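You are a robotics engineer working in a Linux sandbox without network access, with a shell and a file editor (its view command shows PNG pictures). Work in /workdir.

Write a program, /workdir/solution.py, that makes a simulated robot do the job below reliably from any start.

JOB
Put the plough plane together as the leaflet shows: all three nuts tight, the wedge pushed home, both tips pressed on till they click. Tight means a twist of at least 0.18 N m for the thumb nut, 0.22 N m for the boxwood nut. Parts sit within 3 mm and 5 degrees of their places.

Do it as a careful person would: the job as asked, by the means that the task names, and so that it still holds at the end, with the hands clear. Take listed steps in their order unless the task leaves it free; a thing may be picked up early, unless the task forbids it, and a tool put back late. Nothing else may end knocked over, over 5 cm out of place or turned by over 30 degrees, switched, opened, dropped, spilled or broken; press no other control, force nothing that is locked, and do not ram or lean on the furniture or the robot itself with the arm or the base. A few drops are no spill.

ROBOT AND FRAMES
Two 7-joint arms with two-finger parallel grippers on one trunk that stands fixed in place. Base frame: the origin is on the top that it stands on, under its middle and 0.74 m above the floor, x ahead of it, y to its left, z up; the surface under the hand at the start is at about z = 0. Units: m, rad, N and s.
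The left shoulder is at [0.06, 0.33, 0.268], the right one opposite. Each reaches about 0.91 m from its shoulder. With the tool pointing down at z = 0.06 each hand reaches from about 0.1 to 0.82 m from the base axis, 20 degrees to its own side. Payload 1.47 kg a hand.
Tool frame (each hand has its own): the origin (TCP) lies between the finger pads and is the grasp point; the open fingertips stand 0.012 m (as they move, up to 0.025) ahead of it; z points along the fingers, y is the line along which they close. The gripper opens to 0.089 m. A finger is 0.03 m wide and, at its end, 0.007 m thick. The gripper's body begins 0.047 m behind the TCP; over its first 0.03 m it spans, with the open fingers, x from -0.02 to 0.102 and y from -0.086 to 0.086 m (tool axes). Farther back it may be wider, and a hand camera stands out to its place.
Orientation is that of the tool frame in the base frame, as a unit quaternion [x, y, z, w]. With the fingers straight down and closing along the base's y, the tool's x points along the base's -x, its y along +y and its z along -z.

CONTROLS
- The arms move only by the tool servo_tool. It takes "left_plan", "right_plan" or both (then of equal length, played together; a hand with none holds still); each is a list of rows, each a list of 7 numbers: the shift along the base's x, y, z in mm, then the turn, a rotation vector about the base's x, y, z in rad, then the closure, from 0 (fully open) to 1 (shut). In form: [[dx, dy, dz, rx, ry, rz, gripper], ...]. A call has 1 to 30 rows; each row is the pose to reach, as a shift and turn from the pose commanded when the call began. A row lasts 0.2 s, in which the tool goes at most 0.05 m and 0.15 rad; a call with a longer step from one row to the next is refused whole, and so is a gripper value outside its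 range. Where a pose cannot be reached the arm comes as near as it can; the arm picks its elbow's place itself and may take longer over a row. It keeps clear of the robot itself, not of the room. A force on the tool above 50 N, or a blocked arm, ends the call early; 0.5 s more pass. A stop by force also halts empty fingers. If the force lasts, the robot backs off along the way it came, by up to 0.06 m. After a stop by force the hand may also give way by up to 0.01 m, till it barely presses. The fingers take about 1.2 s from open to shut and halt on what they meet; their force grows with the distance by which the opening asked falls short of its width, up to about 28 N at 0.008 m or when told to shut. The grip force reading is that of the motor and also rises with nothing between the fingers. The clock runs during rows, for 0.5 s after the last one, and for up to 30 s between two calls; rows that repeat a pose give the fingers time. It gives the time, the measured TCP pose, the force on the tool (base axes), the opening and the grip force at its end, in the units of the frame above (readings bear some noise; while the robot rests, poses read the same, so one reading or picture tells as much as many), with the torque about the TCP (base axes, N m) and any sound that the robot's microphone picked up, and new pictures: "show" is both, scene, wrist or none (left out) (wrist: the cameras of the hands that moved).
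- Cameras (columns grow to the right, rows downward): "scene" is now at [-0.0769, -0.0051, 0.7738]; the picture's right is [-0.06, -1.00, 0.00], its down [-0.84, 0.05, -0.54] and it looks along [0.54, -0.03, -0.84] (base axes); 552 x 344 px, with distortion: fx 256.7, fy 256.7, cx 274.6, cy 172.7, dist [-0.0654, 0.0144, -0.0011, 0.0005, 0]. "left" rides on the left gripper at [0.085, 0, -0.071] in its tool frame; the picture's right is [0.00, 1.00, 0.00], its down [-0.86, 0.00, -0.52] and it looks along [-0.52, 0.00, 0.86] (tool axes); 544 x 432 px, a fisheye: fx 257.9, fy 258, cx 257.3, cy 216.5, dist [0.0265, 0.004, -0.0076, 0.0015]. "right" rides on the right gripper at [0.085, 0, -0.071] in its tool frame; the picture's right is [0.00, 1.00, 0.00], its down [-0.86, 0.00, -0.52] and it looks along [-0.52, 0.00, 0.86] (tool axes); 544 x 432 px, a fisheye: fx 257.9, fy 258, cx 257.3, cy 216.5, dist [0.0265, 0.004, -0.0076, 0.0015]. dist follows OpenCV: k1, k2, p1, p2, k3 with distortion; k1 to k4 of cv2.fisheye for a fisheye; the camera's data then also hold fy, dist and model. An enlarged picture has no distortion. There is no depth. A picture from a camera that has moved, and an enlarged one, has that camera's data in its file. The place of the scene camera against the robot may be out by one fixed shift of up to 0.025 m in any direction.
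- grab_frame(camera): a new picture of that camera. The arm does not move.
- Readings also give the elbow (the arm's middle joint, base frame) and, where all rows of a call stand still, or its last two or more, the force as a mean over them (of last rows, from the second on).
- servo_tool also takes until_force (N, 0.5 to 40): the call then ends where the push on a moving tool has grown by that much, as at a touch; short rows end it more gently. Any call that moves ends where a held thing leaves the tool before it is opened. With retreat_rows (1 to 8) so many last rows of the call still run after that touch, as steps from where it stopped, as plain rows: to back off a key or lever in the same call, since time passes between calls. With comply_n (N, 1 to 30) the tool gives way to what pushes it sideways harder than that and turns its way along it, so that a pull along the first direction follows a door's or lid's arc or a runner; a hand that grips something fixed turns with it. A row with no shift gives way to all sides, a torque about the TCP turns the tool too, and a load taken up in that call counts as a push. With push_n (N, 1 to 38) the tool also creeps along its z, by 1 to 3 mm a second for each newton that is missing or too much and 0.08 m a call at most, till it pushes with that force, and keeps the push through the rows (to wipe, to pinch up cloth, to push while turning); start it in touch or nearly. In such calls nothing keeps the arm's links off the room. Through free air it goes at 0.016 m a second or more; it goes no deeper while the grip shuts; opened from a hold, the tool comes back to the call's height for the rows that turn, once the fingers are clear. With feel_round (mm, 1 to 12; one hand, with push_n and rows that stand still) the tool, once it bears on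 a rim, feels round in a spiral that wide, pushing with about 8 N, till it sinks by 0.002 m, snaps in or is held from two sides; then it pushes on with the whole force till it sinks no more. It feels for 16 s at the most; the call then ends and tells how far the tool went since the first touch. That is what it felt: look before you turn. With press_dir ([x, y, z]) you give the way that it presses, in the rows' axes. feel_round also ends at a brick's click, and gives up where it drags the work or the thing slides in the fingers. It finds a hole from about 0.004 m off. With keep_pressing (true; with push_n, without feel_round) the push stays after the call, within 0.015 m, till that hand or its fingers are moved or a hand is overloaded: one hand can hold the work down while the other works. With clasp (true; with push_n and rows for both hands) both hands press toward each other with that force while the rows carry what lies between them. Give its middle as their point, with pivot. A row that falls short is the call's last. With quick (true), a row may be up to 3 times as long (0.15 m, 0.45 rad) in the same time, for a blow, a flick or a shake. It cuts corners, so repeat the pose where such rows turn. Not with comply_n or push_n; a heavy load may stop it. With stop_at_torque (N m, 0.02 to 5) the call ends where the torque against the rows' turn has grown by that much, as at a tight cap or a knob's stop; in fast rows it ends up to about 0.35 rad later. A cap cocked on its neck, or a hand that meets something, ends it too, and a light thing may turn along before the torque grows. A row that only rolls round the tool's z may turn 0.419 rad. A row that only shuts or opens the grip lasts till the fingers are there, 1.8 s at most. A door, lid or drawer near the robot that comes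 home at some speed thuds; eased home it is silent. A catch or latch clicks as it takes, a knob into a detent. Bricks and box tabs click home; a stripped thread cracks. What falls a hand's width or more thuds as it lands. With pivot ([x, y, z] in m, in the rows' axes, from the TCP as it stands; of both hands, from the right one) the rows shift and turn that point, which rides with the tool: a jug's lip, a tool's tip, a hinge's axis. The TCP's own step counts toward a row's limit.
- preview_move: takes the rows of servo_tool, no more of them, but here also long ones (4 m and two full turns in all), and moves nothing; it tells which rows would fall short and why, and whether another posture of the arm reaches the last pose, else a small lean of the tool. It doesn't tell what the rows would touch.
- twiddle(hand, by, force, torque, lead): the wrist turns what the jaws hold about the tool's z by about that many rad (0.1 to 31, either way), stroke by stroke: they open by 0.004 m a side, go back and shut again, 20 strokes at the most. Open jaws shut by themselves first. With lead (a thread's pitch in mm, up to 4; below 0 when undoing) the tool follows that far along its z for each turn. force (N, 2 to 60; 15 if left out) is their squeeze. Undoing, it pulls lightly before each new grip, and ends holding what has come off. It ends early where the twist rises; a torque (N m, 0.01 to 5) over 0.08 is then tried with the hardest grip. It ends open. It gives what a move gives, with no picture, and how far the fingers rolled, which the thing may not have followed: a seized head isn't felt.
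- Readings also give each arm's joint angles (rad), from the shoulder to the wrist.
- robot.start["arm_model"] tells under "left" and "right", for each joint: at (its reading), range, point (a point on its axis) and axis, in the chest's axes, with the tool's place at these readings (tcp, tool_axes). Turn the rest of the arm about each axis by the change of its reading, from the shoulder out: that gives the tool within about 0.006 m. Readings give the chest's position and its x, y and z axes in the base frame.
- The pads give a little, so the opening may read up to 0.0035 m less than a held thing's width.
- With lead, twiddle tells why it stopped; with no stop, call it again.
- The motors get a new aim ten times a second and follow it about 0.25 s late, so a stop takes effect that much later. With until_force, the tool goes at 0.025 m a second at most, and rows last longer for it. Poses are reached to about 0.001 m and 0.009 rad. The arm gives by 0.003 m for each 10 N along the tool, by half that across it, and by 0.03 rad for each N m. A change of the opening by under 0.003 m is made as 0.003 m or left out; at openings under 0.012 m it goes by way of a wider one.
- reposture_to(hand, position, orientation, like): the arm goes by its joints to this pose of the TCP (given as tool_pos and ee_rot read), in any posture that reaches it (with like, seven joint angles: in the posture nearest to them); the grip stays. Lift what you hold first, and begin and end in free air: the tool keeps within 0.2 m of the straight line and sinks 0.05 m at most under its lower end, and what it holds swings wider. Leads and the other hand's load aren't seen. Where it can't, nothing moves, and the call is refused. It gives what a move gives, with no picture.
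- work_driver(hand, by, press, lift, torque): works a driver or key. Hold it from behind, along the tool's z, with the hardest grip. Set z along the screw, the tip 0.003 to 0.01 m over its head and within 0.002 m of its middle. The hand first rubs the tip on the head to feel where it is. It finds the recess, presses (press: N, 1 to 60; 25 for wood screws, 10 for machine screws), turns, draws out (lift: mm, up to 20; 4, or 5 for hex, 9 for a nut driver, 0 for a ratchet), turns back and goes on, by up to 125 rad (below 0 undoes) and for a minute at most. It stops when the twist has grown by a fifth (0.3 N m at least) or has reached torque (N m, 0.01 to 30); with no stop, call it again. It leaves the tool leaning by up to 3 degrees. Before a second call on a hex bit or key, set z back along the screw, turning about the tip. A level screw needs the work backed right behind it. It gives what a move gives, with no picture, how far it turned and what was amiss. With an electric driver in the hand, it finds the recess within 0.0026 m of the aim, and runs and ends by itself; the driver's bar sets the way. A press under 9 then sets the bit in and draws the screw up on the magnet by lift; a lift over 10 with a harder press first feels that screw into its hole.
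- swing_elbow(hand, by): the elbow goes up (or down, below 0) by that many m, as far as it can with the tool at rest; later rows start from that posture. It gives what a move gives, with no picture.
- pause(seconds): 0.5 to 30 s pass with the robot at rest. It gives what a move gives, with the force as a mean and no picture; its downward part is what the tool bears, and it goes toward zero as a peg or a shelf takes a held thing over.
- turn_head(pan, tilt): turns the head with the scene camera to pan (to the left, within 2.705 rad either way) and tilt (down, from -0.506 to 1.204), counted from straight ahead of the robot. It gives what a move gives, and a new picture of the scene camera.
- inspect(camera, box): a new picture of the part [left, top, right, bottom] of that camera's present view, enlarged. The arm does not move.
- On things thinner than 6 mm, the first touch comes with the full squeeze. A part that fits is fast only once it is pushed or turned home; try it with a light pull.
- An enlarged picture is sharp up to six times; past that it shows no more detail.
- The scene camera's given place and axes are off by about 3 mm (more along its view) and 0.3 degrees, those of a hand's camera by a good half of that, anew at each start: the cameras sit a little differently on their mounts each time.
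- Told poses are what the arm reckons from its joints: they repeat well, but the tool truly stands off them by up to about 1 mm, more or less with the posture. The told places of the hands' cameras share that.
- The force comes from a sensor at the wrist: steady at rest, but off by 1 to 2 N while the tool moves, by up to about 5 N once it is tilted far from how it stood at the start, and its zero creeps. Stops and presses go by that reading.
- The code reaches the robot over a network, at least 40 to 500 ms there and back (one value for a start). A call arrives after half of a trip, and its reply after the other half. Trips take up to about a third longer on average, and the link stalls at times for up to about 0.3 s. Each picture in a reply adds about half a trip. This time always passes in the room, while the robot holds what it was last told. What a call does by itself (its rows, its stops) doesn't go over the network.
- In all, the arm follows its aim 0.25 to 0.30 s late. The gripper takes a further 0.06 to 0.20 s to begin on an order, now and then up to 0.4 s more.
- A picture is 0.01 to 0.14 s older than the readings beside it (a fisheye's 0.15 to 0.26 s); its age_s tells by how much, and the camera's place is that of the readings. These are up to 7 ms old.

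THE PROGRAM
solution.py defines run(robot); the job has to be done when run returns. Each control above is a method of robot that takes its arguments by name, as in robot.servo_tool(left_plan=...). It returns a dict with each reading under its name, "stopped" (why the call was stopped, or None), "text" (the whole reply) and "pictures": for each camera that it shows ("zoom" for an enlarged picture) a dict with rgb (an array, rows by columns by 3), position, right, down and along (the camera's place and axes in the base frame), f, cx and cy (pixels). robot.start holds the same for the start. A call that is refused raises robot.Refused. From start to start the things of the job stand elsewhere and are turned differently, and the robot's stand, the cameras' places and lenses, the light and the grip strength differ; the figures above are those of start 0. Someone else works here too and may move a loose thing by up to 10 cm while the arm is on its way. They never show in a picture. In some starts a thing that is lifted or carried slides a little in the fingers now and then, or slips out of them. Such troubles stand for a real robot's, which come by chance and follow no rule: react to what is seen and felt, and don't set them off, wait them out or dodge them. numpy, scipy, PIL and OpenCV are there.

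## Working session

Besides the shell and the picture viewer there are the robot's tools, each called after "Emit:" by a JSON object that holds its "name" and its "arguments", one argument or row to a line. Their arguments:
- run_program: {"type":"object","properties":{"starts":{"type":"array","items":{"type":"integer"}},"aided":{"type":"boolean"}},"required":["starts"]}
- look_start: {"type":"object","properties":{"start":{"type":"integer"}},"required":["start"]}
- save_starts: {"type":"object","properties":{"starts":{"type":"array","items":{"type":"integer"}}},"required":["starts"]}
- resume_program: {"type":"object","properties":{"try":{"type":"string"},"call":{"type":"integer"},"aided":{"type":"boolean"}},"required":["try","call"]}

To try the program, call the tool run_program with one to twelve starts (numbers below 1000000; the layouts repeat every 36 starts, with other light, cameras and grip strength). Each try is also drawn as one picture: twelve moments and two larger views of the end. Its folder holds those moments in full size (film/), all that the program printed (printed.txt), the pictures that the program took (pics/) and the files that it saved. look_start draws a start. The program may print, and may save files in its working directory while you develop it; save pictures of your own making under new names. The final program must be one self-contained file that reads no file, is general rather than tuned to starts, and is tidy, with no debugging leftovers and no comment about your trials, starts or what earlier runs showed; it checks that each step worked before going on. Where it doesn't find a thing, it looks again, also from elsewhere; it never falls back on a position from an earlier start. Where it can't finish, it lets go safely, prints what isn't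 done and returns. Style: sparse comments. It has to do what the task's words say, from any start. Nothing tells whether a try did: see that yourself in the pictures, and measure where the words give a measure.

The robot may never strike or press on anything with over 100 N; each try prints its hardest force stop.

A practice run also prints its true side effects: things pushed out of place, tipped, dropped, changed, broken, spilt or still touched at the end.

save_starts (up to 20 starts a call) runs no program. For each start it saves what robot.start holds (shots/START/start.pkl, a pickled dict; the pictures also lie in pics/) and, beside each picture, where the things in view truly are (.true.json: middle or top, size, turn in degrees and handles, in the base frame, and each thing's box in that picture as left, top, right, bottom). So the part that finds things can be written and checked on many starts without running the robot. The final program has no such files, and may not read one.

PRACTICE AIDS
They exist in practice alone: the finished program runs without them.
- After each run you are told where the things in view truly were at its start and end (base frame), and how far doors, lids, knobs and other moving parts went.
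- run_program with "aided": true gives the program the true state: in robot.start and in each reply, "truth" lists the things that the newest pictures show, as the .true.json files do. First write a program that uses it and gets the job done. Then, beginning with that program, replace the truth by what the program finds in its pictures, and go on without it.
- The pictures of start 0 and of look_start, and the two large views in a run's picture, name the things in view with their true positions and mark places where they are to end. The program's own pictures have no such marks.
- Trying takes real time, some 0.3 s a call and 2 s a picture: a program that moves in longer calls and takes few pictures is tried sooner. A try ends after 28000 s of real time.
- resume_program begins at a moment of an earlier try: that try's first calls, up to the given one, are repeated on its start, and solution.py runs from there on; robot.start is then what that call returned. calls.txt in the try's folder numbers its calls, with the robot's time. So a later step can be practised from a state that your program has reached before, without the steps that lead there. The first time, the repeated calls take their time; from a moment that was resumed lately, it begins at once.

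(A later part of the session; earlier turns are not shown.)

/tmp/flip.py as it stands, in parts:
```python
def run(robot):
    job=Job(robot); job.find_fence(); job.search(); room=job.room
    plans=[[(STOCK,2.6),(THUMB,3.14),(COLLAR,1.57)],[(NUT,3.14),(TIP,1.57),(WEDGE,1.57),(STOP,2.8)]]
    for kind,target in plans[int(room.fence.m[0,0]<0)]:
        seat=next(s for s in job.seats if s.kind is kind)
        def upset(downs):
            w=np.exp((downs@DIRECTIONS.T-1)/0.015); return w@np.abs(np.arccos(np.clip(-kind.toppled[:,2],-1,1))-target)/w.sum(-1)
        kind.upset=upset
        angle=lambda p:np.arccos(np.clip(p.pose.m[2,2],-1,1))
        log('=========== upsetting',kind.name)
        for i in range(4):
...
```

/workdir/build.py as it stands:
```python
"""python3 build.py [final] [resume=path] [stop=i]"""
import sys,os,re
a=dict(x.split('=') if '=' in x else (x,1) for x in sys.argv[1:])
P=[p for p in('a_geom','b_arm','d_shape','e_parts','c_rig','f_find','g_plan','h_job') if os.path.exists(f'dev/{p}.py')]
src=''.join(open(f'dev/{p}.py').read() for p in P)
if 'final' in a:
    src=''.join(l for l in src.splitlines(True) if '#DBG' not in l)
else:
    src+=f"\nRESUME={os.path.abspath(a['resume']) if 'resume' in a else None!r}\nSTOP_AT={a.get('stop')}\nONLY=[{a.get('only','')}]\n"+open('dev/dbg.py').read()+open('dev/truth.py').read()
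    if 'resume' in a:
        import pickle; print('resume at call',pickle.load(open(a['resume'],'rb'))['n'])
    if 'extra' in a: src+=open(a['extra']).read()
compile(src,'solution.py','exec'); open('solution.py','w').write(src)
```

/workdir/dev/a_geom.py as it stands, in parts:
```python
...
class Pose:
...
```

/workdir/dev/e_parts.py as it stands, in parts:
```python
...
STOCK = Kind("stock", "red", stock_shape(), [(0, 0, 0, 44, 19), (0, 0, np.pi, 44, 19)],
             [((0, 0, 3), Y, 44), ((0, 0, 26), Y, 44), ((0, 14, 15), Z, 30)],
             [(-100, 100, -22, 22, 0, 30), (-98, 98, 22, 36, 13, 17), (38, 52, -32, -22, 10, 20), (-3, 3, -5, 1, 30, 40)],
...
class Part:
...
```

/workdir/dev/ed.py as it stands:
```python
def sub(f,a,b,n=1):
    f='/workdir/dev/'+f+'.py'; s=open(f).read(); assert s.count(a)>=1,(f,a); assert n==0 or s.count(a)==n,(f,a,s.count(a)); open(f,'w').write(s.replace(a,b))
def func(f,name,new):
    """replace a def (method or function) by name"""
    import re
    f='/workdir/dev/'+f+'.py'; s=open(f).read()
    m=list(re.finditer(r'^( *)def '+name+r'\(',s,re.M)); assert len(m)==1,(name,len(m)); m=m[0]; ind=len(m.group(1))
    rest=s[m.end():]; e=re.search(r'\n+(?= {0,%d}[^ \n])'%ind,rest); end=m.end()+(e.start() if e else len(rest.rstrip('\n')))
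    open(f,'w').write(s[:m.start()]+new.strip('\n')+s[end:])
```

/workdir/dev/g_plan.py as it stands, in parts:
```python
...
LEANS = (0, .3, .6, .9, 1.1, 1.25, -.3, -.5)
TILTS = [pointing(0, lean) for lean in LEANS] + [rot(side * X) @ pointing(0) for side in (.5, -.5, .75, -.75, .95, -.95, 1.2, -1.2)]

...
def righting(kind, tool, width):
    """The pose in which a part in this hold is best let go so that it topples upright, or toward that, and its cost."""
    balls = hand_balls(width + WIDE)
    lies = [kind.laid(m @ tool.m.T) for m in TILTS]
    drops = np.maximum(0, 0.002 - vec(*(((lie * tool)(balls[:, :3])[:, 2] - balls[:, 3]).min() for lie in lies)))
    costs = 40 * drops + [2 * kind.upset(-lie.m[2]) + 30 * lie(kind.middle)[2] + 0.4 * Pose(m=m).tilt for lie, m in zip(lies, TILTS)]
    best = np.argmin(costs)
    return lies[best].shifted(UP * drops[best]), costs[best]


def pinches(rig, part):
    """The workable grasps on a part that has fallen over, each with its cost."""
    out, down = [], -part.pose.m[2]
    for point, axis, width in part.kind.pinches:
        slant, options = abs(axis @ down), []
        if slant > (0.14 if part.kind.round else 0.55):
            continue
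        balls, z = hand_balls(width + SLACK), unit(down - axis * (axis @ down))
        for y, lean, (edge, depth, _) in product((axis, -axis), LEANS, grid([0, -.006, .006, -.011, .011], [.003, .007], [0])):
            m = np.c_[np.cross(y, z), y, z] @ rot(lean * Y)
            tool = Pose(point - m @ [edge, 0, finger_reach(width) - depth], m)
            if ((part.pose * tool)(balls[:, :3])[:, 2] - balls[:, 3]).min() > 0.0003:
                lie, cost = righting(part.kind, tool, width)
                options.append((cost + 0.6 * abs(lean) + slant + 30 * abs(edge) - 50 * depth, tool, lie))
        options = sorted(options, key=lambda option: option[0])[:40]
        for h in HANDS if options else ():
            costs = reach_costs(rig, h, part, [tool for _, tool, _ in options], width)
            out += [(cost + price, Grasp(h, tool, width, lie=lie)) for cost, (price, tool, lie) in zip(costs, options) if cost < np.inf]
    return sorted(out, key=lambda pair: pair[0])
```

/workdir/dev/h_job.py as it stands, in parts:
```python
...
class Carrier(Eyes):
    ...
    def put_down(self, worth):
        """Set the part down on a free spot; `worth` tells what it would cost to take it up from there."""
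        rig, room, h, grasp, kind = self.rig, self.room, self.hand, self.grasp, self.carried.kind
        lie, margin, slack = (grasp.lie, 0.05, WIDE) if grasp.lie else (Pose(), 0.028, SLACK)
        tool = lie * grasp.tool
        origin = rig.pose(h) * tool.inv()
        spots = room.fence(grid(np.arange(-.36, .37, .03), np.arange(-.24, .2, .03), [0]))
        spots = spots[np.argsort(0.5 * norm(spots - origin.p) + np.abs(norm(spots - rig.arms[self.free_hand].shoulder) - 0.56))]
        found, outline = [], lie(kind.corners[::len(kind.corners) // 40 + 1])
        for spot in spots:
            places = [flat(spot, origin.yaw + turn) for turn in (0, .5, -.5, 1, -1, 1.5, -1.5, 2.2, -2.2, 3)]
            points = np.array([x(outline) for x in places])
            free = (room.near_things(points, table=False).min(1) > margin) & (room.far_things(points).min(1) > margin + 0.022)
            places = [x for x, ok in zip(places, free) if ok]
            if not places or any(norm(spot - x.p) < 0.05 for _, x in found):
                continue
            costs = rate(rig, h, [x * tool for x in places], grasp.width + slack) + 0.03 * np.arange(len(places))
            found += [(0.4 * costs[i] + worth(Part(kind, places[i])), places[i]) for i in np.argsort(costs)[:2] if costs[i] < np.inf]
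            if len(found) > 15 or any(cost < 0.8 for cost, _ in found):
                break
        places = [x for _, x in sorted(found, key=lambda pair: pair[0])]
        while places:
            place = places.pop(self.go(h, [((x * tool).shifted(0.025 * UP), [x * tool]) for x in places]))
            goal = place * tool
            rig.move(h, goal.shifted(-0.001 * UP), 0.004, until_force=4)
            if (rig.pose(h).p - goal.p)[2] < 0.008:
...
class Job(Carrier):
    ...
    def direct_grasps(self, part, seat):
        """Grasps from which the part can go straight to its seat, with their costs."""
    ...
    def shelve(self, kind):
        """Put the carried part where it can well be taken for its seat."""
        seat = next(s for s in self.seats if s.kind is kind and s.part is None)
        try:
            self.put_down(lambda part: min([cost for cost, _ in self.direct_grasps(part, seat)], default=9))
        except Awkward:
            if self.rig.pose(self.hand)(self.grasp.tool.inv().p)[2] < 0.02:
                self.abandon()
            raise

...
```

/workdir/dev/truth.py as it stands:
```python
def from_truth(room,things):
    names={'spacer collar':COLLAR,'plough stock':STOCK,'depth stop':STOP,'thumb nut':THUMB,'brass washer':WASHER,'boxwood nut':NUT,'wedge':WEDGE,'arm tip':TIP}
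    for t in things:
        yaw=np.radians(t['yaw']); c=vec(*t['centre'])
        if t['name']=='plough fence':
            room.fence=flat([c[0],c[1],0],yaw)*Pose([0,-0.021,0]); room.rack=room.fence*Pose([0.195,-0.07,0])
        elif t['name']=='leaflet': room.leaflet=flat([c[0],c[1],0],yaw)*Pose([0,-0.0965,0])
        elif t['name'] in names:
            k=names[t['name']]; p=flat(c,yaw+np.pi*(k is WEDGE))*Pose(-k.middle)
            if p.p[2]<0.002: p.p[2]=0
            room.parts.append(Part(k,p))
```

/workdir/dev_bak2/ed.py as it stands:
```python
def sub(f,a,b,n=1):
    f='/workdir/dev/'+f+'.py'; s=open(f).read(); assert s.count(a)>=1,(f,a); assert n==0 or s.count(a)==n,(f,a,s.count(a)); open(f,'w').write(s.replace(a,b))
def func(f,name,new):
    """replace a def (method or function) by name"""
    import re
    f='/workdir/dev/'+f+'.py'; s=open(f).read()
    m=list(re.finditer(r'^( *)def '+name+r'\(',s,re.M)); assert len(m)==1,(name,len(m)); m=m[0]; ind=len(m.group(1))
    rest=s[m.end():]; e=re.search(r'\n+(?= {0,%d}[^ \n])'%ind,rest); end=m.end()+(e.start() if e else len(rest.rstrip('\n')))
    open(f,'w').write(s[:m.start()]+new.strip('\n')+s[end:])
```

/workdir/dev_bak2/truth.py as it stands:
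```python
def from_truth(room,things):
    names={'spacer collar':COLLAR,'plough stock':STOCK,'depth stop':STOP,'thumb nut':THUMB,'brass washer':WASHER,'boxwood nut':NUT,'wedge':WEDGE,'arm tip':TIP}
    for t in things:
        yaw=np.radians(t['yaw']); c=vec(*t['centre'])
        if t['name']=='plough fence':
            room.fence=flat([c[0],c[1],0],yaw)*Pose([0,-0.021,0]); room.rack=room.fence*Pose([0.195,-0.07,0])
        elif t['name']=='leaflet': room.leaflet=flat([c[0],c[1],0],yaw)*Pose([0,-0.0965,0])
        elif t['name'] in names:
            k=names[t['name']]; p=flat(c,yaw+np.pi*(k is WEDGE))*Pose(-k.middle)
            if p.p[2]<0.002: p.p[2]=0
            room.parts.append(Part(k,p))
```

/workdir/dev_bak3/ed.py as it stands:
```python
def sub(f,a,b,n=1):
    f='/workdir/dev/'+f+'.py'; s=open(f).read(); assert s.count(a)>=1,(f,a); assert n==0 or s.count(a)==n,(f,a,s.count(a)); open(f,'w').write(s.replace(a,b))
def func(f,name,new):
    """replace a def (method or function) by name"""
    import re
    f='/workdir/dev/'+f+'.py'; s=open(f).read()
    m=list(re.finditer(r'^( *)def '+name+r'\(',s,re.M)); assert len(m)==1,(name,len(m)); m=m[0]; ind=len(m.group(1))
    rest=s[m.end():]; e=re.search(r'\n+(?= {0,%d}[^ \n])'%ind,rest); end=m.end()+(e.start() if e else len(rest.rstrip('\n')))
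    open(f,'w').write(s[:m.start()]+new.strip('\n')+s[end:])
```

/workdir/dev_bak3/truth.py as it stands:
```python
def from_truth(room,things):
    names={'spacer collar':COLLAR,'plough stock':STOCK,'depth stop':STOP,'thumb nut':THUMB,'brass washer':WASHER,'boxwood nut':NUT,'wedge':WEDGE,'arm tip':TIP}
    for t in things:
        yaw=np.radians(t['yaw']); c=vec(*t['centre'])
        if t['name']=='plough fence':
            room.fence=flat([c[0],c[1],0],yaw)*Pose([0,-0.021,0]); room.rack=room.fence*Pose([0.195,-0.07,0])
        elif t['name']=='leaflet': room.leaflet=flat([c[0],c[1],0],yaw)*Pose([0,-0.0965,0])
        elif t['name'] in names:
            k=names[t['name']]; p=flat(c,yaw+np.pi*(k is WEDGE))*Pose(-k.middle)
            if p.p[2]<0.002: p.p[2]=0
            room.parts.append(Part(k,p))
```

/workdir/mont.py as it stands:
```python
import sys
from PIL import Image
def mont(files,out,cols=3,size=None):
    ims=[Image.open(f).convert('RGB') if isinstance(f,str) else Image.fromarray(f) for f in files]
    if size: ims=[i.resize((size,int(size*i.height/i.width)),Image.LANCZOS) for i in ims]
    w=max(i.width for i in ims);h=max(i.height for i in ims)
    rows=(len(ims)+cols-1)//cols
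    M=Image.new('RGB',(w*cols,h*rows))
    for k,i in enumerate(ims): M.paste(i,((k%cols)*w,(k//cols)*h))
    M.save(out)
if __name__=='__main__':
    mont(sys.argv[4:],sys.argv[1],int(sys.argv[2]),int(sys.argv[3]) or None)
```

```bash
cd /workdir && cat > /tmp/e2.py <<'EOF'
exec(open('/workdir/dev/ed.py').read())
sub('g_plan','.95, -.95, 1.2, -1.2)]','.95, -.95)]')
sub('g_plan','0.14 if part.kind.round else 0.55','0.14 if part.kind.round else 0.93')
sub('g_plan','30 * lie(kind.middle)[2]','50 * lie(kind.middle)[2]')
sub('e_parts','((0, 14, 15), Z, 30)]','((0, 14, 15), Z, 30), ((0, -14, 15), Z, 30)]')
sub('h_job','''        tool = lie * grasp.tool
''','''        tool, rest = lie * grasp.tool, lie if kind.upset(-lie.m[2]) > 0.5 else Pose()
''')
sub('h_job','worth(Part(kind, places[i]))','worth(Part(kind, places[i] * rest))')
sub('h_job','''        try:
            self.put_down(lambda part: min([cost for cost, _ in self.direct_grasps(part, seat)], default=9))
''','''
        def worth(part):
            return min([cost for cost, _ in (pinches(self.rig, part) if part.fallen else self.direct_grasps(part, seat))], default=9)

        try:
            self.put_down(worth)
''')
EOF
python3 /tmp/e2.py; python3 /tmp/t1.py | grep -E "stock|wedge|stop|nut"; python3 build.py extra=/tmp/flip.py
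```

```text
boxwood nut 180 1.5s c5.6 w39 in29 out63 part88->96 d0 | c5.5 w39 in29 out63 part88->96 d0 | c5.6 w39 in29 out63 part88->96 d0 | c5.6 w39 in29 out63 part88->97 d0 | c5.6 w39 in29 out63 part88->96 d0
boxwood nut 89 0.2s c1.3 w39 in0 out63 part26->0 d1 | c1.4 w39 in17 out52 part20->0 d1 | c1.5 w39 in29 out34 part26->0 d0 | c1.5 w39 in29 out34 part26->0 d0 | c1.4 w39 in0 out63 part26->0 d1
depth stop 164 0.5s c2.3 w43 in29 out72 part64->1 d0 | c2.3 w43 in29 out72 part64->1 d0 | c2.3 w43 in29 out72 part64->1 d0 | c2.4 w43 in29 out72 part64->1 d0 | c2.4 w43 in29 out72 part64->1 d0
depth stop 90 1.1s c1.6 w6 in0 out54s part36->0 d0 | c1.7 w14 in17 out29 part44->0 d0 | c1.6 w6 in0 out54s part36->0 d0 | c1.5 w14 in0 out63 part27->0 d0 | c1.5 w14 in17 out52 part21->0 d0
depth stop 90 1.0s c1.9 w5 in25 out63 part10->0 d0 | c1.8 w6 in0 out29s part61->7 d9 | c1.8 w6 in0 out29s part61->7 d9 | c1.8 w6 in0 out29s part61->7 d9 | c1.8 w6 in0 out29s part61->7 d9
depth stop 90 0.6s c1.9 w6 in0 out43s part47->0 d13 | c1.8 w6 in0 out43s part47->0 d13 | c2.0 w5 in25 out63 part10->0 d0 | c1.8 w6 in0 out43s part47->0 d13 | c2.0 w6 in0 out43s part47->0 d13
stock 155 0.2s c7.1 w44 in25 out0 part180->155 d0 | c7.2 w44 in25 out0 part180->155 d0 | c7.1 w44 in25 out0 part180->155 d0 | c7.0 w44 in25 out0 part180->155 d0 | c7.0 w44 in25 out0 part180->155 d0
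stock 151 0.4s c4.3 w30 in62 out54s part36->0 d0 | c3.0 w30 in61 out43s part47->0 d0 | c3.0 w30 in61 out43s part47->0 d0 | c3.0 w30 in61 out43s part47->0 d0 | c3.0 w30 in61 out43s part47->0 d0
stock 90 0.3s c2.1 w30 in0 out54s part36->0 d0 | c2.3 w30 in0 out54s part36->0 d0 | c2.2 w30 in0 out54s part36->0 d0 | c2.3 w30 in0 out54s part36->0 d0 | c2.2 w30 in0 out54s part36->0 d0
thumb nut 90 0.1s c1.0 w26 in0 out34 part56->5 d0 | c1.2 w26 in17 out34 part38->2 d2 | c1.2 w26 in0 out29 part61->9 d0 | c1.2 w26 in29 out17 part44->3 d0 | c1.1 w26 in0 out34 part56->5 d0
thumb nut 180 1.1s c5.3 w26 in52 out29 part100->91 d1 | c5.3 w26 in52 out29 part100->92 d1 | c5.3 w26 in52 out29 part100->92 d1 | c5.3 w26 in52 out29 part100->91 d1 | c5.3 w26 in52 out29 part100->91 d1
wedge 90 0.1s c1.6 w11 in0 out54s part36->1 d16 | c1.8 w11 in0 out54s part36->1 d16 | c1.6 w11 in0 out54s part36->1 d16 | c1.7 w11 in0 out54s part36->1 d16 | c1.6 w11 in0 out54s part36->1 d16
wedge 90 0.1s c1.6 w11 in0 out54s part36->1 d16 | c1.7 w11 in0 out54s part36->1 d16 | c1.6 w11 in0 out54s part36->1 d16 | c1.7 w11 in0 out54s part36->1 d16 | c1.6 w11 in0 out54s part36->1 d16
```

```bash
cd /workdir && sed -i 's/+ 0.4 \* Pose(m=m).tilt/+ 0.2 * Pose(m=m).tilt/' dev/g_plan.py && python3 /tmp/t1.py | grep -E "stock|wedge|stop|nut"; python3 build.py extra=/tmp/flip.py
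```

```text
boxwood nut 180 1.6s c5.4 w39 in29 out63 part88->96 d0 | c5.3 w39 in29 out63 part88->96 d0 | c5.3 w39 in29 out63 part88->96 d0 | c5.4 w39 in29 out63 part88->97 d0 | c5.3 w39 in29 out63 part88->96 d0
boxwood nut 89 0.2s c1.1 w39 in0 out63 part26->0 d1 | c1.3 w39 in17 out52 part20->0 d1 | c1.4 w39 in29 out52 part9->0 d4 | c1.4 w39 in17 out52 part20->0 d1 | c1.1 w39 in0 out63 part26->0 d1
depth stop 164 0.5s c2.1 w43 in29 out72 part64->1 d0 | c2.0 w43 in29 out72 part64->1 d0 | c2.0 w43 in29 out72 part64->1 d0 | c2.1 w43 in29 out72 part64->1 d0 | c2.1 w43 in29 out72 part64->1 d0
depth stop 90 0.8s c1.4 w6 in0 out54s part36->0 d0 | c1.6 w14 in17 out29 part44->0 d0 | c1.4 w6 in0 out54s part36->0 d0 | c1.3 w14 in0 out63 part27->0 d0 | c1.3 w14 in0 out63 part27->0 d0
depth stop 90 0.6s c1.7 w5 in25 out63 part10->0 d0 | c1.7 w6 in0 out43s part47->0 d13 | c1.7 w6 in0 out43s part47->0 d13 | c1.7 w6 in0 out43s part47->0 d13 | c1.7 w6 in0 out43s part47->0 d13
depth stop 90 0.6s c1.7 w6 in0 out43s part47->0 d13 | c1.6 w6 in0 out43s part47->0 d13 | c1.7 w5 in25 out63 part10->0 d0 | c1.6 w6 in0 out43s part47->0 d13 | c1.8 w6 in0 out43s part47->0 d13
stock 155 0.2s c7.1 w44 in25 out29s part151->151 d0 | c7.2 w44 in25 out29s part151->151 d0 | c7.1 w44 in25 out29s part151->151 d0 | c7.0 w44 in25 out29s part151->151 d0 | c7.0 w44 in25 out29s part151->151 d0
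stock 151 0.3s c4.1 w30 in62 out54s part36->0 d0 | c2.9 w30 in61 out54s part36->0 d0 | c2.8 w30 in61 out54s part36->0 d0 | c2.9 w30 in61 out54s part36->0 d0 | c2.8 w30 in61 out54s part36->0 d0
stock 90 0.3s c1.9 w30 in0 out54s part36->0 d0 | c2.1 w30 in0 out54s part36->0 d0 | c2.0 w30 in0 out54s part36->0 d0 | c2.1 w30 in0 out54s part36->0 d0 | c2.0 w30 in0 out54s part36->0 d0
thumb nut 90 0.2s c0.9 w26 in0 out63 part27->0 d0 | c1.0 w26 in17 out34 part38->2 d2 | c1.1 w26 in0 out29 part61->9 d0 | c1.1 w26 in29 out34 part27->0 d2 | c0.9 w26 in0 out63 part27->0 d0
thumb nut 180 1.7s c5.2 w26 in52 out29 part100->91 d1 | c5.2 w26 in52 out29 part100->92 d1 | c5.2 w26 in52 out29 part100->92 d1 | c5.2 w26 in52 out29 part100->91 d1 | c5.2 w26 in52 out29 part100->91 d1
wedge 90 0.1s c1.4 w11 in0 out54s part36->1 d16 | c1.6 w11 in0 out54s part36->1 d16 | c1.4 w11 in0 out54s part36->1 d16 | c1.5 w11 in0 out54s part36->1 d16 | c1.4 w11 in0 out54s part36->1 d16
wedge 90 0.2s c1.4 w11 in0 out54s part36->1 d16 | c1.5 w11 in0 out54s part36->1 d16 | c1.4 w11 in0 out54s part36->1 d16 | c1.5 w11 in0 out54s part36->1 d16 | c1.4 w11 in0 out54s part36->1 d16
```

```bash
cd /workdir && sed -i 's/(STOCK,2.6),(THUMB,3.14),(COLLAR,1.57)/(THUMB,3.14),(COLLAR,1.57),(STOP,1.57),(STOCK,1.57)/' /tmp/flip.py && python3 build.py extra=/tmp/flip.py
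```

```text
(no output)
```

Emit:
{"name": "run_program", "arguments": {
  "starts": [30,19],
  "aided": true
}}

```text
start 30: the program ran to its end; ended at 527 s after 246 calls; force stops 0; side effects: none; picture: runs/039_start30/film.png
truly, at the start (base frame, m): plough stock middle [0.295, -0.117, 0.02], turned 88.0 degrees; wedge middle [0.126, -0.039, 0.006], turned -27.0 degrees; depth stop middle [0.597, 0.184, 0.009], turned -141.0 degrees; spacer collar middle [0.267, 0.098, 0.006], turned -174.0 degrees; brass washer middle [0.695, -0.035, 0.019], turned 0.0 degrees; spacer collar middle [0.499, -0.049, 0.006], turned -1.0 degrees; brass washer middle [0.75, -0.035, 0.019], turned 0.0 degrees; thumb nut middle [0.604, 0.233, 0.008], turned -166.0 degrees; boxwood nut middle [0.393, -0.098, 0.008], turned -135.0 degrees; arm tip middle [0.351, 0.142, 0.009], turned 134.0 degrees; boxwood nut middle [0.494, 0.214, 0.008], turned -92.0 degrees; arm tip middle [0.514, -0.102, 0.009], turned -99.0 degrees; leaflet middle [0.48, 0.374, 0.133], turned -2.0 degrees; plough fence middle [0.5, 0.056, 0.061], turned 0.0 degrees
truly, at the end (base frame, m): plough stock middle [0.287, -0.027, 0.02], turned 88.0 degrees; wedge middle [0.126, -0.039, 0.006], turned -27.0 degrees; depth stop middle [0.587, -0.081, 0.015], turned -77.0 degrees; spacer collar middle [0.26, 0.123, 0.006], turned -174.0 degrees; brass washer middle [0.696, -0.034, 0.019], turned -25.0 degrees; spacer collar middle [0.525, -0.179, 0.006], turned -140.0 degrees; brass washer middle [0.75, -0.035, 0.019], turned 0.0 degrees; thumb nut middle [0.639, -0.226, 0.008], turned 56.0 degrees; boxwood nut middle [0.393, -0.098, 0.008], turned -135.0 degrees; arm tip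 middle [0.351, 0.142, 0.009], turned 134.0 degrees; boxwood nut middle [0.494, 0.214, 0.008], turned -92.0 degrees; arm tip middle [0.514, -0.102, 0.009], turned -99.0 degrees; leaflet middle [0.48, 0.374, 0.133], turned -2.0 degrees

start 19: the program ran to its end; ended at 598 s after 210 calls; force stops 0; side effects: none; picture: runs/039_start19/film.png
truly, at the start (base frame, m): plough stock middle [0.724, 0.016, 0.02], turned 119.0 degrees; wedge middle [0.701, -0.189, 0.006], turned -59.0 degrees; depth stop middle [0.149, 0.118, 0.009], turned 153.0 degrees; spacer collar middle [0.596, -0.186, 0.006], turned -88.0 degrees; brass washer middle [0.305, 0.035, 0.019], turned -180.0 degrees; spacer collar middle [0.448, 0.1, 0.006], turned 91.0 degrees; brass washer middle [0.25, 0.035, 0.019], turned 180.0 degrees; thumb nut middle [0.263, -0.162, 0.008], turned 12.0 degrees; boxwood nut middle [0.363, -0.195, 0.008], turned 126.0 degrees; arm tip middle [0.272, -0.093, 0.009], turned -116.0 degrees; boxwood nut middle [0.377, 0.048, 0.008], turned 18.0 degrees; arm tip middle [0.457, -0.145, 0.009], turned -22.0 degrees; leaflet middle [0.459, -0.373, 0.133], turned 180.0 degrees; plough fence middle [0.5, -0.056, 0.061], turned 180.0 degrees
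truly, at the end (base frame, m): plough stock middle [0.724, 0.016, 0.02], turned 119.0 degrees; wedge middle [0.503, 0.085, 0.006], turned 67.0 degrees; depth stop middle [0.538, 0.211, 0.009], turned -37.0 degrees; spacer collar middle [0.596, -0.186, 0.006], turned -88.0 degrees; brass washer middle [0.306, 0.036, 0.019], turned -179.0 degrees; spacer collar middle [0.448, 0.1, 0.006], turned 91.0 degrees; brass washer middle [0.25, 0.035, 0.019], turned 180.0 degrees; thumb nut middle [0.263, -0.162, 0.008], turned 12.0 degrees; boxwood nut middle [0.321, -0.122, 0.008], turned 124.0 degrees; arm tip middle [0.262, -0.094, 0.009], turned -116.0 degrees; boxwood nut middle [0.377, 0.048, 0.008], turned 18.0 degrees; arm tip middle [0.17, -0.143, 0.009], turned 15.0 degrees; leaflet middle [0.457, -0.386, 0.133], turned -178.0 degrees
```

```bash
cd /workdir; for s in 30 19; do echo "#### $s"; cat runs/039_start$s/printed.txt | cut -c1-200; grep -E "^===|FAILED|^look|TRUTH|via|noticed" runs/039_start$s/log.txt | sed -E 's/^noticed.*missing/noticed missing/' | cut -c1-170; done
```

```text
#### 30
noticed missing []
=========== upsetting thumb nut
=== now 0.0 [ 0.60  0.23 -0.00]
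look thumb nut [ 1.83 -0.62 -0.00] 0.0 0.89 tilt 0.0 [thumb truth-seen [0.58 0.51 0.50] tilt 0]
    TRUTH new thumb nut [ 589.00 -145.00   40.00] yaw -79.0 tilt 92
    TRUTH new thumb nut [ 589.00 -146.00   15.00] yaw -79.0 tilt 92
noticed missing ['thumb nut']
noticed missing []
=== now 90.01 [ 0.60 -0.15  0.01]
look thumb nut [-0.62  2.87 -0.83] -3.83 0.77 tilt 89.37 [thumb truth-seen [ 1.61 -0.85  0.76] tilt 90]
    TRUTH new thumb nut [ 529.00 -177.00   45.00] yaw -79.0 tilt 142
    TRUTH new thumb nut [ 529.00 -177.00   19.00] yaw -79.0 tilt 142
    TRUTH new thumb nut [ 522.00 -177.00    8.00] yaw -76.0 tilt 180
noticed missing []
=== now 0.0 [ 0.52 -0.18 -0.00]
look thumb nut [-1.96 -0.36 15.00] 20.1 0.85 tilt 179.96 [thumb truth-seen [ 1.37 -1.36  0.50] tilt 180]
look thumb nut [-0.10 -0.42 -0.43] 50.94 0.76 tilt 179.35 [thumb truth-seen [ 1.40 -0.99  0.93] tilt 180]
    TRUTH new thumb nut [ 530.00 -177.00   33.00] yaw -75.0 tilt 179
    TRUTH new thumb nut [ 530.00 -177.00    8.00] yaw -75.0 tilt 180
noticed missing []
=== now 0.0 [ 0.53 -0.18 -0.00]
look thumb nut [-1.91 -0.32 14.95] -155.4 0.85 tilt 179.91 [thumb truth-seen [ 1.61 -1.49  0.55] tilt 180]
look thumb nut [-1.10 -0.24 -0.37] -142.67 0.79 tilt 179.31 [thumb truth-seen [ 2.63 -1.28  0.92] tilt 180]
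noticed missing []
=========== righting thumb nut
=== now 0.0 [ 0.53 -0.18 -0.00]
look thumb nut [-2.08 -0.50 14.61] 61.05 0.75 tilt 179.21 [thumb truth-seen [ 1.78 -1.26  0.89] tilt 180]
look thumb nut [0.80 0.45 0.28] -166.02 0.8 tilt 179.74 [thumb truth-seen [ 1.05 -1.63  0.61] tilt 180]
    TRUTH new thumb nut [ 531.00 -177.00   67.00] yaw -75.0 tilt 180
FAILED reposture_to was refused: it found no way there; nothing moved ['shelve:1723', 'put_down:1624', 'go:1412', 'travel:1001', 'call:775']
FAILED reposture_to was refused: it found no way there; nothing moved ['recover:2078', 'shelve:1723', 'put_down:1624', 'go:1412', 'travel:1001', 'call:775']
=== now 179.74 [ 0.53 -0.18  0.01]
    TRUTH new thumb nut [ 523.00 -178.00   64.00] yaw -72.0 tilt 99
    TRUTH new thumb nut [ 458.00 -171.00    8.00] yaw -104.0 tilt 180
look thumb nut [-35.63 -19.16  -2.04] 24.69 0.5 tilt 84.25 [thumb truth-seen [-37.33  30.90  -5.60] tilt 180]
look thumb nut [-36.42  24.74   2.04] -13.5 0.78 tilt 179.63 [thumb truth-seen [ 0.09 -1.20  0.62] tilt 180]
look thumb nut [-1.60 -0.48 -3.58] 138.16 0.57 tilt 178.28 [thumb truth-seen [ 1.51 -0.84  4.19] tilt 180]
FAILED no hand can get at the thumb nut ['take:1568']
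FAILED the part slipped out of the fingers ['recover:2078', 'shelve:1723', 'put_down:1624', 'go:1412', 'travel:1006', 'follow:830', 'servo:817', 'check_hold:822']
=== now 178.28 [ 0.46 -0.17  0.01]
FAILED no hand can get at the thumb nut ['take:1568']
noticed missing []
=== now 0.0 [ 0.46 -0.17 -0.00]
look thumb nut [-3.12 -1.03 13.94] 120.36 0.79 tilt 179.45 [thumb truth-seen [ 2.76 -1.09  1.56] tilt 180]
look thumb nut [1.38 1.18 0.58] -110.25 0.71 tilt 179.67 [thumb truth-seen [ 1.37 -2.22  0.98] tilt 180]
    TRUTH new thumb nut [ 648.00 -208.00   56.00] yaw -37.0 tilt 109
    TRUTH new thumb nut [ 648.00 -208.00   30.00] yaw -37.0 tilt 109
    TRUTH new thumb nut [ 639.00 -226.00    8.00] yaw 56.0 tilt 0
noticed missing []
=========== upsetting spacer collar
=== now 0.0 [ 0.50 -0.05  0.00]
look spacer collar [0.63 2.93 0.00] 0.0 0.72 tilt 0.0 [space truth-seen [ 0.81 -0.82 -0.00] tilt 0]
    TRUTH new spacer collar [ 530.00 -177.00   46.00] yaw -44.0 tilt 80
    TRUTH new spacer collar [ 530.00 -177.00   21.00] yaw -44.0 tilt 80
noticed missing []
=== now 89.97 [ 0.53 -0.17  0.02]
=========== righting spacer collar
=== now 89.97 [ 0.53 -0.17  0.02]
look spacer collar [-0.42 -0.42  1.97] -0.09 0.78 tilt 88.63 [space truth-seen [ 0.94 -1.33 -1.77] tilt 90]
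    TRUTH new spacer collar [ 530.00 -177.00   40.00] yaw -137.0 tilt 143
    TRUTH new spacer collar [ 530.00 -177.00   16.00] yaw -137.0 tilt 143
    TRUTH new spacer collar [ 525.00 -179.00    6.00] yaw -140.0 tilt 180
noticed missing []
=== now 0.0 [0.26 0.10 0.00]
look spacer collar [1.31 2.12 0.00] -0.0 0.72 tilt 0.0 [space truth-seen [ 1.29 -1.15 -0.00] tilt 0]
    TRUTH new spacer collar [260.00 123.00   6.00] yaw -174.0 tilt 0
=========== upsetting depth stop
=== now 0.0 [0.59 0.19 0.00]
look depth stop [-0.54  0.27 -0.00] 0.34 0.91 tilt 0.0 [depth truth-seen [-0.89 -0.10 -0.00] tilt 0]
    TRUTH new depth stop [589.00 -86.00  48.00] yaw -172.0 tilt 89
    TRUTH new depth stop [590.00 -86.00  22.00] yaw -170.0 tilt 89
    TRUTH new depth stop [587.00 -81.00  15.00] yaw -77.0 tilt 90
noticed missing []
=== now 25.15 [ 0.69 -0.03  0.01]
look depth stop [-0.48  9.62 -8.73] -0.01 0.74 tilt 0.0 [depth truth-seen [-55.85  96.46   6.00] tilt 90]
FAILED the depth stop was not caught by the fingers ['take:1589', 'lose:1521']
noticed missing []
=== now 34.07 [ 0.80 -0.03  0.01]
look depth stop [-3.39  6.28 18.74] 94.55 0.79 tilt 89.05 [depth truth-seen [-52.49  12.74 202.38] tilt 90]
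look depth stop [-5.68 -2.54  2.51] 177.41 0.77 tilt 91.02 [depth truth-seen [  50.16   13.26 -214.76] tilt 90]
look depth stop [  6.19   3.16 -20.99] -72.58 0.84 tilt 89.14 [depth truth-seen [ 14.31  45.73 203.15] tilt 90]
look depth stop [10.23 -7.31 -9.87] 162.45 0.73 tilt 0.0 [depth truth-seen [-222.21  -53.83    6.00] tilt 90]
FAILED the depth stop cannot be made out ['take:1582']
=== now 0.0 [ 0.81 -0.03 -0.00]
FAILED no hand can get at the depth stop ['take:1568']
=========== righting depth stop
=== now 0.0 [ 0.81 -0.03 -0.00]
FAILED no hand can get at the depth stop ['take:1568']
=== now 0.0 [ 0.81 -0.03 -0.00]
FAILED no hand can get at the depth stop ['take:1568']
=== now 0.0 [ 0.81 -0.03 -0.00]
FAILED no hand can get at the depth stop ['take:1568']
=== now 0.0 [ 0.81 -0.03 -0.00]
FAILED no hand can get at the depth stop ['take:1568']
=== now 0.0 [ 0.81 -0.03 -0.00]
FAILED no hand can get at the depth stop ['take:1568']
=========== upsetting stock
=== now 0.0 [ 0.29 -0.12  0.00]
look stock [ 0.98  3.41 -0.00] -0.25 0.91 tilt 0.0 [stock truth-seen [-1.25 -1.47  0.00] tilt 0]
    TRUTH new plough stock [289.00 -58.00  20.00] yaw 88.0 tilt 0
noticed missing []
=== now 0.0 [ 0.29 -0.06 -0.00]
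look stock [-0.08 -0.45  0.00] -0.11 0.89 tilt 0.0 [stock truth-seen [-1.54 -1.18 -0.00] tilt 0]
noticed missing []
=== now 0.0 [ 0.29 -0.06 -0.00]
look stock [-0.32 -0.08  0.00] -0.12 0.9 tilt 0.0 [stock truth-seen [-0.91 -1.64 -0.00] tilt 0]
noticed missing []
=== now 0.0 [ 0.29 -0.06 -0.00]
look stock [-0.38 -0.36 -0.00] -0.16 0.9 tilt 0.0 [stock truth-seen [-1.78 -1.41  0.00] tilt 0]
noticed missing []
=========== righting stock
=== now 0.0 [ 0.29 -0.06 -0.00]
look stock [-0.32 -0.42  0.00] -0.13 0.9 tilt 0.0 [stock truth-seen [-1.59 -1.58 -0.00] tilt 0]
    TRUTH new plough stock [287.00 -27.00  20.00] yaw 88.0 tilt 0
#### 19
noticed missing []
=========== upsetting boxwood nut
=== now 0.0 [ 0.36 -0.19 -0.00]
look boxwood nut [-1.06 -1.97  0.00] 0.0 0.66 tilt 0.0 [boxwo truth-seen [ 1.72 -0.10 -0.00] tilt 0]
FAILED the boxwood nut was not caught by the fingers ['take:1589', 'lose:1521']
noticed missing []
=== now 179.94 [ 0.36 -0.20  0.02]
=========== righting boxwood nut
=== now 179.94 [ 0.36 -0.20  0.02]
look boxwood nut [ -1.54  -1.76 -13.83] 0.01 0.76 tilt 0.71 [boxwo truth-seen [ 2.58  2.52 -2.18] tilt 0]
look boxwood nut [1.24 1.01 0.56] -0.0 0.69 tilt 0.46 [boxwo truth-seen [ 1.44  1.54 -2.74] tilt 0]
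    TRUTH new boxwood nut [ 320.00 -121.00    8.00] yaw 125.0 tilt 0
=== now 0.0 [ 0.32 -0.12 -0.00]
look boxwood nut [-1.68  0.21  2.34] -0.0 0.67 tilt 0.5 [boxwo truth-seen [ 0.98  1.07 -2.34] tilt 0]
=========== upsetting arm tip
=== now 0.0 [ 0.46 -0.14 -0.00]
look arm tip [-2.69 -1.42  0.00] -0.0 0.96 tilt 0.0 [arm t truth-seen [1.52 0.19 0.60] tilt 0]
    TRUTH new arm tip [ 201.00 -122.00   43.00] yaw -87.0 tilt 63
    TRUTH new arm tip [ 201.00 -121.00   17.00] yaw -87.0 tilt 63
    TRUTH new arm tip [ 216.00 -101.00    9.00] yaw 27.0 tilt 180
    TRUTH new arm tip [278.00 -89.00   9.00] yaw -116.0 tilt 0
noticed missing []
=== now 160.43 [ 0.21 -0.10  0.02]
look arm tip [ 2.02 -0.61  2.77] 4.69 0.96 tilt 177.85 [arm t truth-seen [ 0.41  0.68 -1.22] tilt 180]
look arm tip [-0.51 -0.51  0.87] 9.61 0.93 tilt 177.75 [arm t truth-seen [ 0.71  0.88 -2.09] tilt 180]
look arm tip [-0.32  0.09 -0.57] -22.29 0.91 tilt 178.1 [arm t truth-seen [ 0.97  0.83 -1.52] tilt 180]
    TRUTH new arm tip [ 212.00 -126.00    8.00] yaw -29.0 tilt 90
noticed missing []
=== now 160.43 [ 0.21 -0.13  0.02]
look arm tip [-2.21  0.48 -0.29] 10.78 0.58 tilt 157.45 [arm t truth-seen [-2.02  0.91  0.21] tilt 90]
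look arm tip [-35.87 -14.34  -6.25] 91.13 0.59 tilt 89.85 [arm t truth-seen [34.60  5.57 -1.32] tilt 90]
look arm tip [33.45 10.82  8.02] -15.9 0.66 tilt 162.05 [arm t truth-seen [ 1.68  0.81 -1.33] tilt 90]
look arm tip [-0.46 -0.80 -1.69] -11.81 0.73 tilt 151.63 [arm t truth-seen [ 1.35  0.46 -0.24] tilt 90]
FAILED the arm tip cannot be made out ['take:1582']
=== now 151.63 [ 0.21 -0.13  0.02]
look arm tip [ 0.59  0.92 -1.17] 4.98 0.73 tilt 151.44 [arm t truth-seen [ 0.91 -0.60  0.91] tilt 90]
    TRUTH new arm tip [ 201.00 -121.00   56.00] yaw 126.0 tilt 116
    TRUTH new arm tip [ 202.00 -121.00   35.00] yaw 140.0 tilt 119
    TRUTH new arm tip [ 202.00 -121.00   10.00] yaw 140.0 tilt 119
    TRUTH new arm tip [ 198.00 -126.00    8.00] yaw 140.0 tilt 89
noticed missing []
=========== righting arm tip
=== now 89.99 [ 0.19 -0.13  0.01]
look arm tip [18.90 -7.90 16.73] 23.88 0.5 tilt 6.13 [arm t truth-seen [-13.28   7.99 -24.75] tilt 89]
look arm tip [-5.16 -1.80  3.72] 129.72 0.61 tilt 167.06 [arm t truth-seen [ -6.14   8.20 -11.93] tilt 89]
look arm tip [-11.98  11.02 -25.75] -140.36 0.55 tilt 27.96 [arm t truth-seen [ 0.84 -0.83 -1.78] tilt 89]
look arm tip [ 1.27 -6.82 -3.06] 10.9 0.43 tilt 25.1 [arm t truth-seen [5.65 2.70 1.09] tilt 89]
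FAILED the arm tip is not where it was ['take:1576', 'close_look:1533', 'lose:1521']
noticed missing []
=== now 160.43 [ 0.20 -0.13  0.02]
look arm tip [ 1.58 -3.06  2.52] -56.33 0.67 tilt 147.41 [arm t truth-seen [-0.61  0.17 -3.29] tilt 89]
look arm tip [-1.09 -0.63 -0.01] -8.99 0.75 tilt 144.69 [arm t truth-seen [ 0.34  0.38 -3.50] tilt 89]
FAILED the arm tip was not caught by the fingers ['take:1589', 'lose:1521']
noticed missing []
=== now 160.43 [ 0.20 -0.13  0.02]
look arm tip [ 3.13 -1.99  6.68] -47.02 0.58 tilt 160.07 [arm t truth-seen [-1.92  0.73 -6.62] tilt 90]
look arm tip [-48.63  16.08 -12.90] -72.26 0.97 tilt 89.59 [arm t truth-seen [ 39.42 -18.86  -1.68] tilt 90]
look arm tip [ 50.77 -16.47  -0.02] 95.8 0.46 tilt 97.23 [arm t truth-seen [ 1.08 -1.55 -0.54] tilt 90]
look arm tip [-11.40  -0.54   1.13] -89.87 0.82 tilt 88.12 [arm t truth-seen [ 0.69 -2.42 -3.00] tilt 90]
FAILED the arm tip cannot be made out ['take:1582']
=== now 88.12 [ 0.19 -0.13  0.01]
look arm tip [ 1.45 -0.70 -1.54] 0.98 0.86 tilt 88.54 [arm t truth-seen [-0.93 -1.58 -1.40] tilt 90]
    TRUTH new arm tip [ 172.00 -153.00   35.00] yaw 15.0 tilt 27
    TRUTH new arm tip [ 173.00 -153.00   11.00] yaw 15.0 tilt 27
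    TRUTH new arm tip [ 170.00 -143.00    9.00] yaw 15.0 tilt 0
noticed missing []
=== now 0.0 [ 0.27 -0.09 -0.00]
look arm tip [6.68 3.96 0.00] -0.0 0.96 tilt 0.0 [arm t truth-seen [ 1.83 -1.33  0.60] tilt 0]
    TRUTH new arm tip [262.00 -94.00   9.00] yaw -116.0 tilt 0
=========== upsetting wedge
=== now 0.0 [ 0.70 -0.19 -0.00]
FAILED no hand can get at the wedge ['take:1568']
=== now 0.0 [ 0.70 -0.19 -0.00]
FAILED no hand can get at the wedge ['take:1568']
=== now 0.0 [ 0.70 -0.19 -0.00]
FAILED no hand can get at the wedge ['take:1568']
=== now 0.0 [ 0.70 -0.19 -0.00]
FAILED no hand can get at the wedge ['take:1568']
=========== righting wedge
=== now 0.0 [ 0.70 -0.19 -0.00]
look wedge [-0.65  1.86 -0.00] 0.23 0.9 tilt 0.0 [wedge truth-seen [-1.44  0.62  0.50] tilt 0]
    TRUTH new wedge [503.00  85.00   6.00] yaw 67.0 tilt 0
=========== upsetting depth stop
=== now 0.0 [ 0.15  0.13 -0.00]
look depth stop [-4.04 -4.14  0.00] 1.33 0.92 tilt 0.0 [depth truth-seen [-1.60 -0.22 -0.00] tilt 0]
    TRUTH new depth stop [534.00 206.00  48.00] yaw 70.0 tilt 89
    TRUTH new depth stop [534.00 206.00  22.00] yaw 67.0 tilt 89
    TRUTH new depth stop [539.00 205.00  15.00] yaw 158.0 tilt 90
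noticed missing []
=== now 89.99 [0.54 0.20 0.01]
look depth stop [0.16 0.07 0.04] -1.02 0.87 tilt 89.63 [depth truth-seen [-1.01 -0.96 -0.06] tilt 90]
    TRUTH new depth stop [594.00 206.00  48.00] yaw -139.0 tilt 133
    TRUTH new depth stop [594.00 206.00  21.00] yaw -140.0 tilt 133
    TRUTH new depth stop [590.00 201.00   4.00] yaw -153.0 tilt 164
noticed missing []
=== now 164.29 [0.59 0.19 0.01]
=========== righting depth stop
=== now 164.29 [0.59 0.19 0.01]
look depth stop [ 1.60 -0.09 -0.06] -1.73 0.89 tilt 164.26 [depth truth-seen [-0.08  0.74 -0.50] tilt 164]
    TRUTH new depth stop [471.00 194.00  68.00] yaw 43.0 tilt 119
    TRUTH new depth stop [414.00 176.00  53.00] yaw -66.0 tilt 64
    TRUTH new depth stop [413.00 177.00  26.00] yaw -66.0 tilt 64
    TRUTH new depth stop [427.00 183.00   9.00] yaw -66.0 tilt 0
noticed missing []
=== now 0.0 [ 0.42  0.18 -0.00]
look depth stop [-0.42  1.02  0.00] -0.49 0.94 tilt 0.0 [depth truth-seen [ 0.57  0.75 -0.00] tilt 0]
    TRUTH new depth stop [538.00 210.00   9.00] yaw -37.0 tilt 0
```

```bash
cd /workdir && ls runs/039_start19/o*look.jpg | tr '\n' ' '; python3 mont.py /tmp/m.jpg 6 300 $(ls runs/039_start19/o*look.jpg | head -30)
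```

```text
runs/039_start19/o020_look.jpg runs/039_start19/o028_look.jpg runs/039_start19/o030_look.jpg runs/039_start19/o040_look.jpg runs/039_start19/o049_look.jpg runs/039_start19/o061_look.jpg runs/039_start19/o063_look.jpg runs/039_start19/o065_look.jpg runs/039_start19/o077_look.jpg runs/039_start19/o079_look.jpg runs/039_start19/o081_look.jpg runs/039_start19/o083_look.jpg runs/039_start19/o085_look.jpg runs/039_start19/o098_look.jpg runs/039_start19/o100_look.jpg runs/039_start19/o102_look.jpg runs/039_start19/o104_look.jpg runs/039_start19/o108_look.jpg runs/039_start19/o110_look.jpg runs/039_start19/o118_look.jpg runs/039_start19/o120_look.jpg runs/039_start19/o126_look.jpg runs/039_start19/o130_look.jpg runs/039_start19/o133_look.jpg runs/039_start19/o145_look.jpg runs/039_start19/o155_look.jpg runs/039_start19/o165_look.jpg runs/039_start19/o177_look.jpg runs/039_start19/o189_look.jpg runs/039_start19/o203_look.jpg 
```

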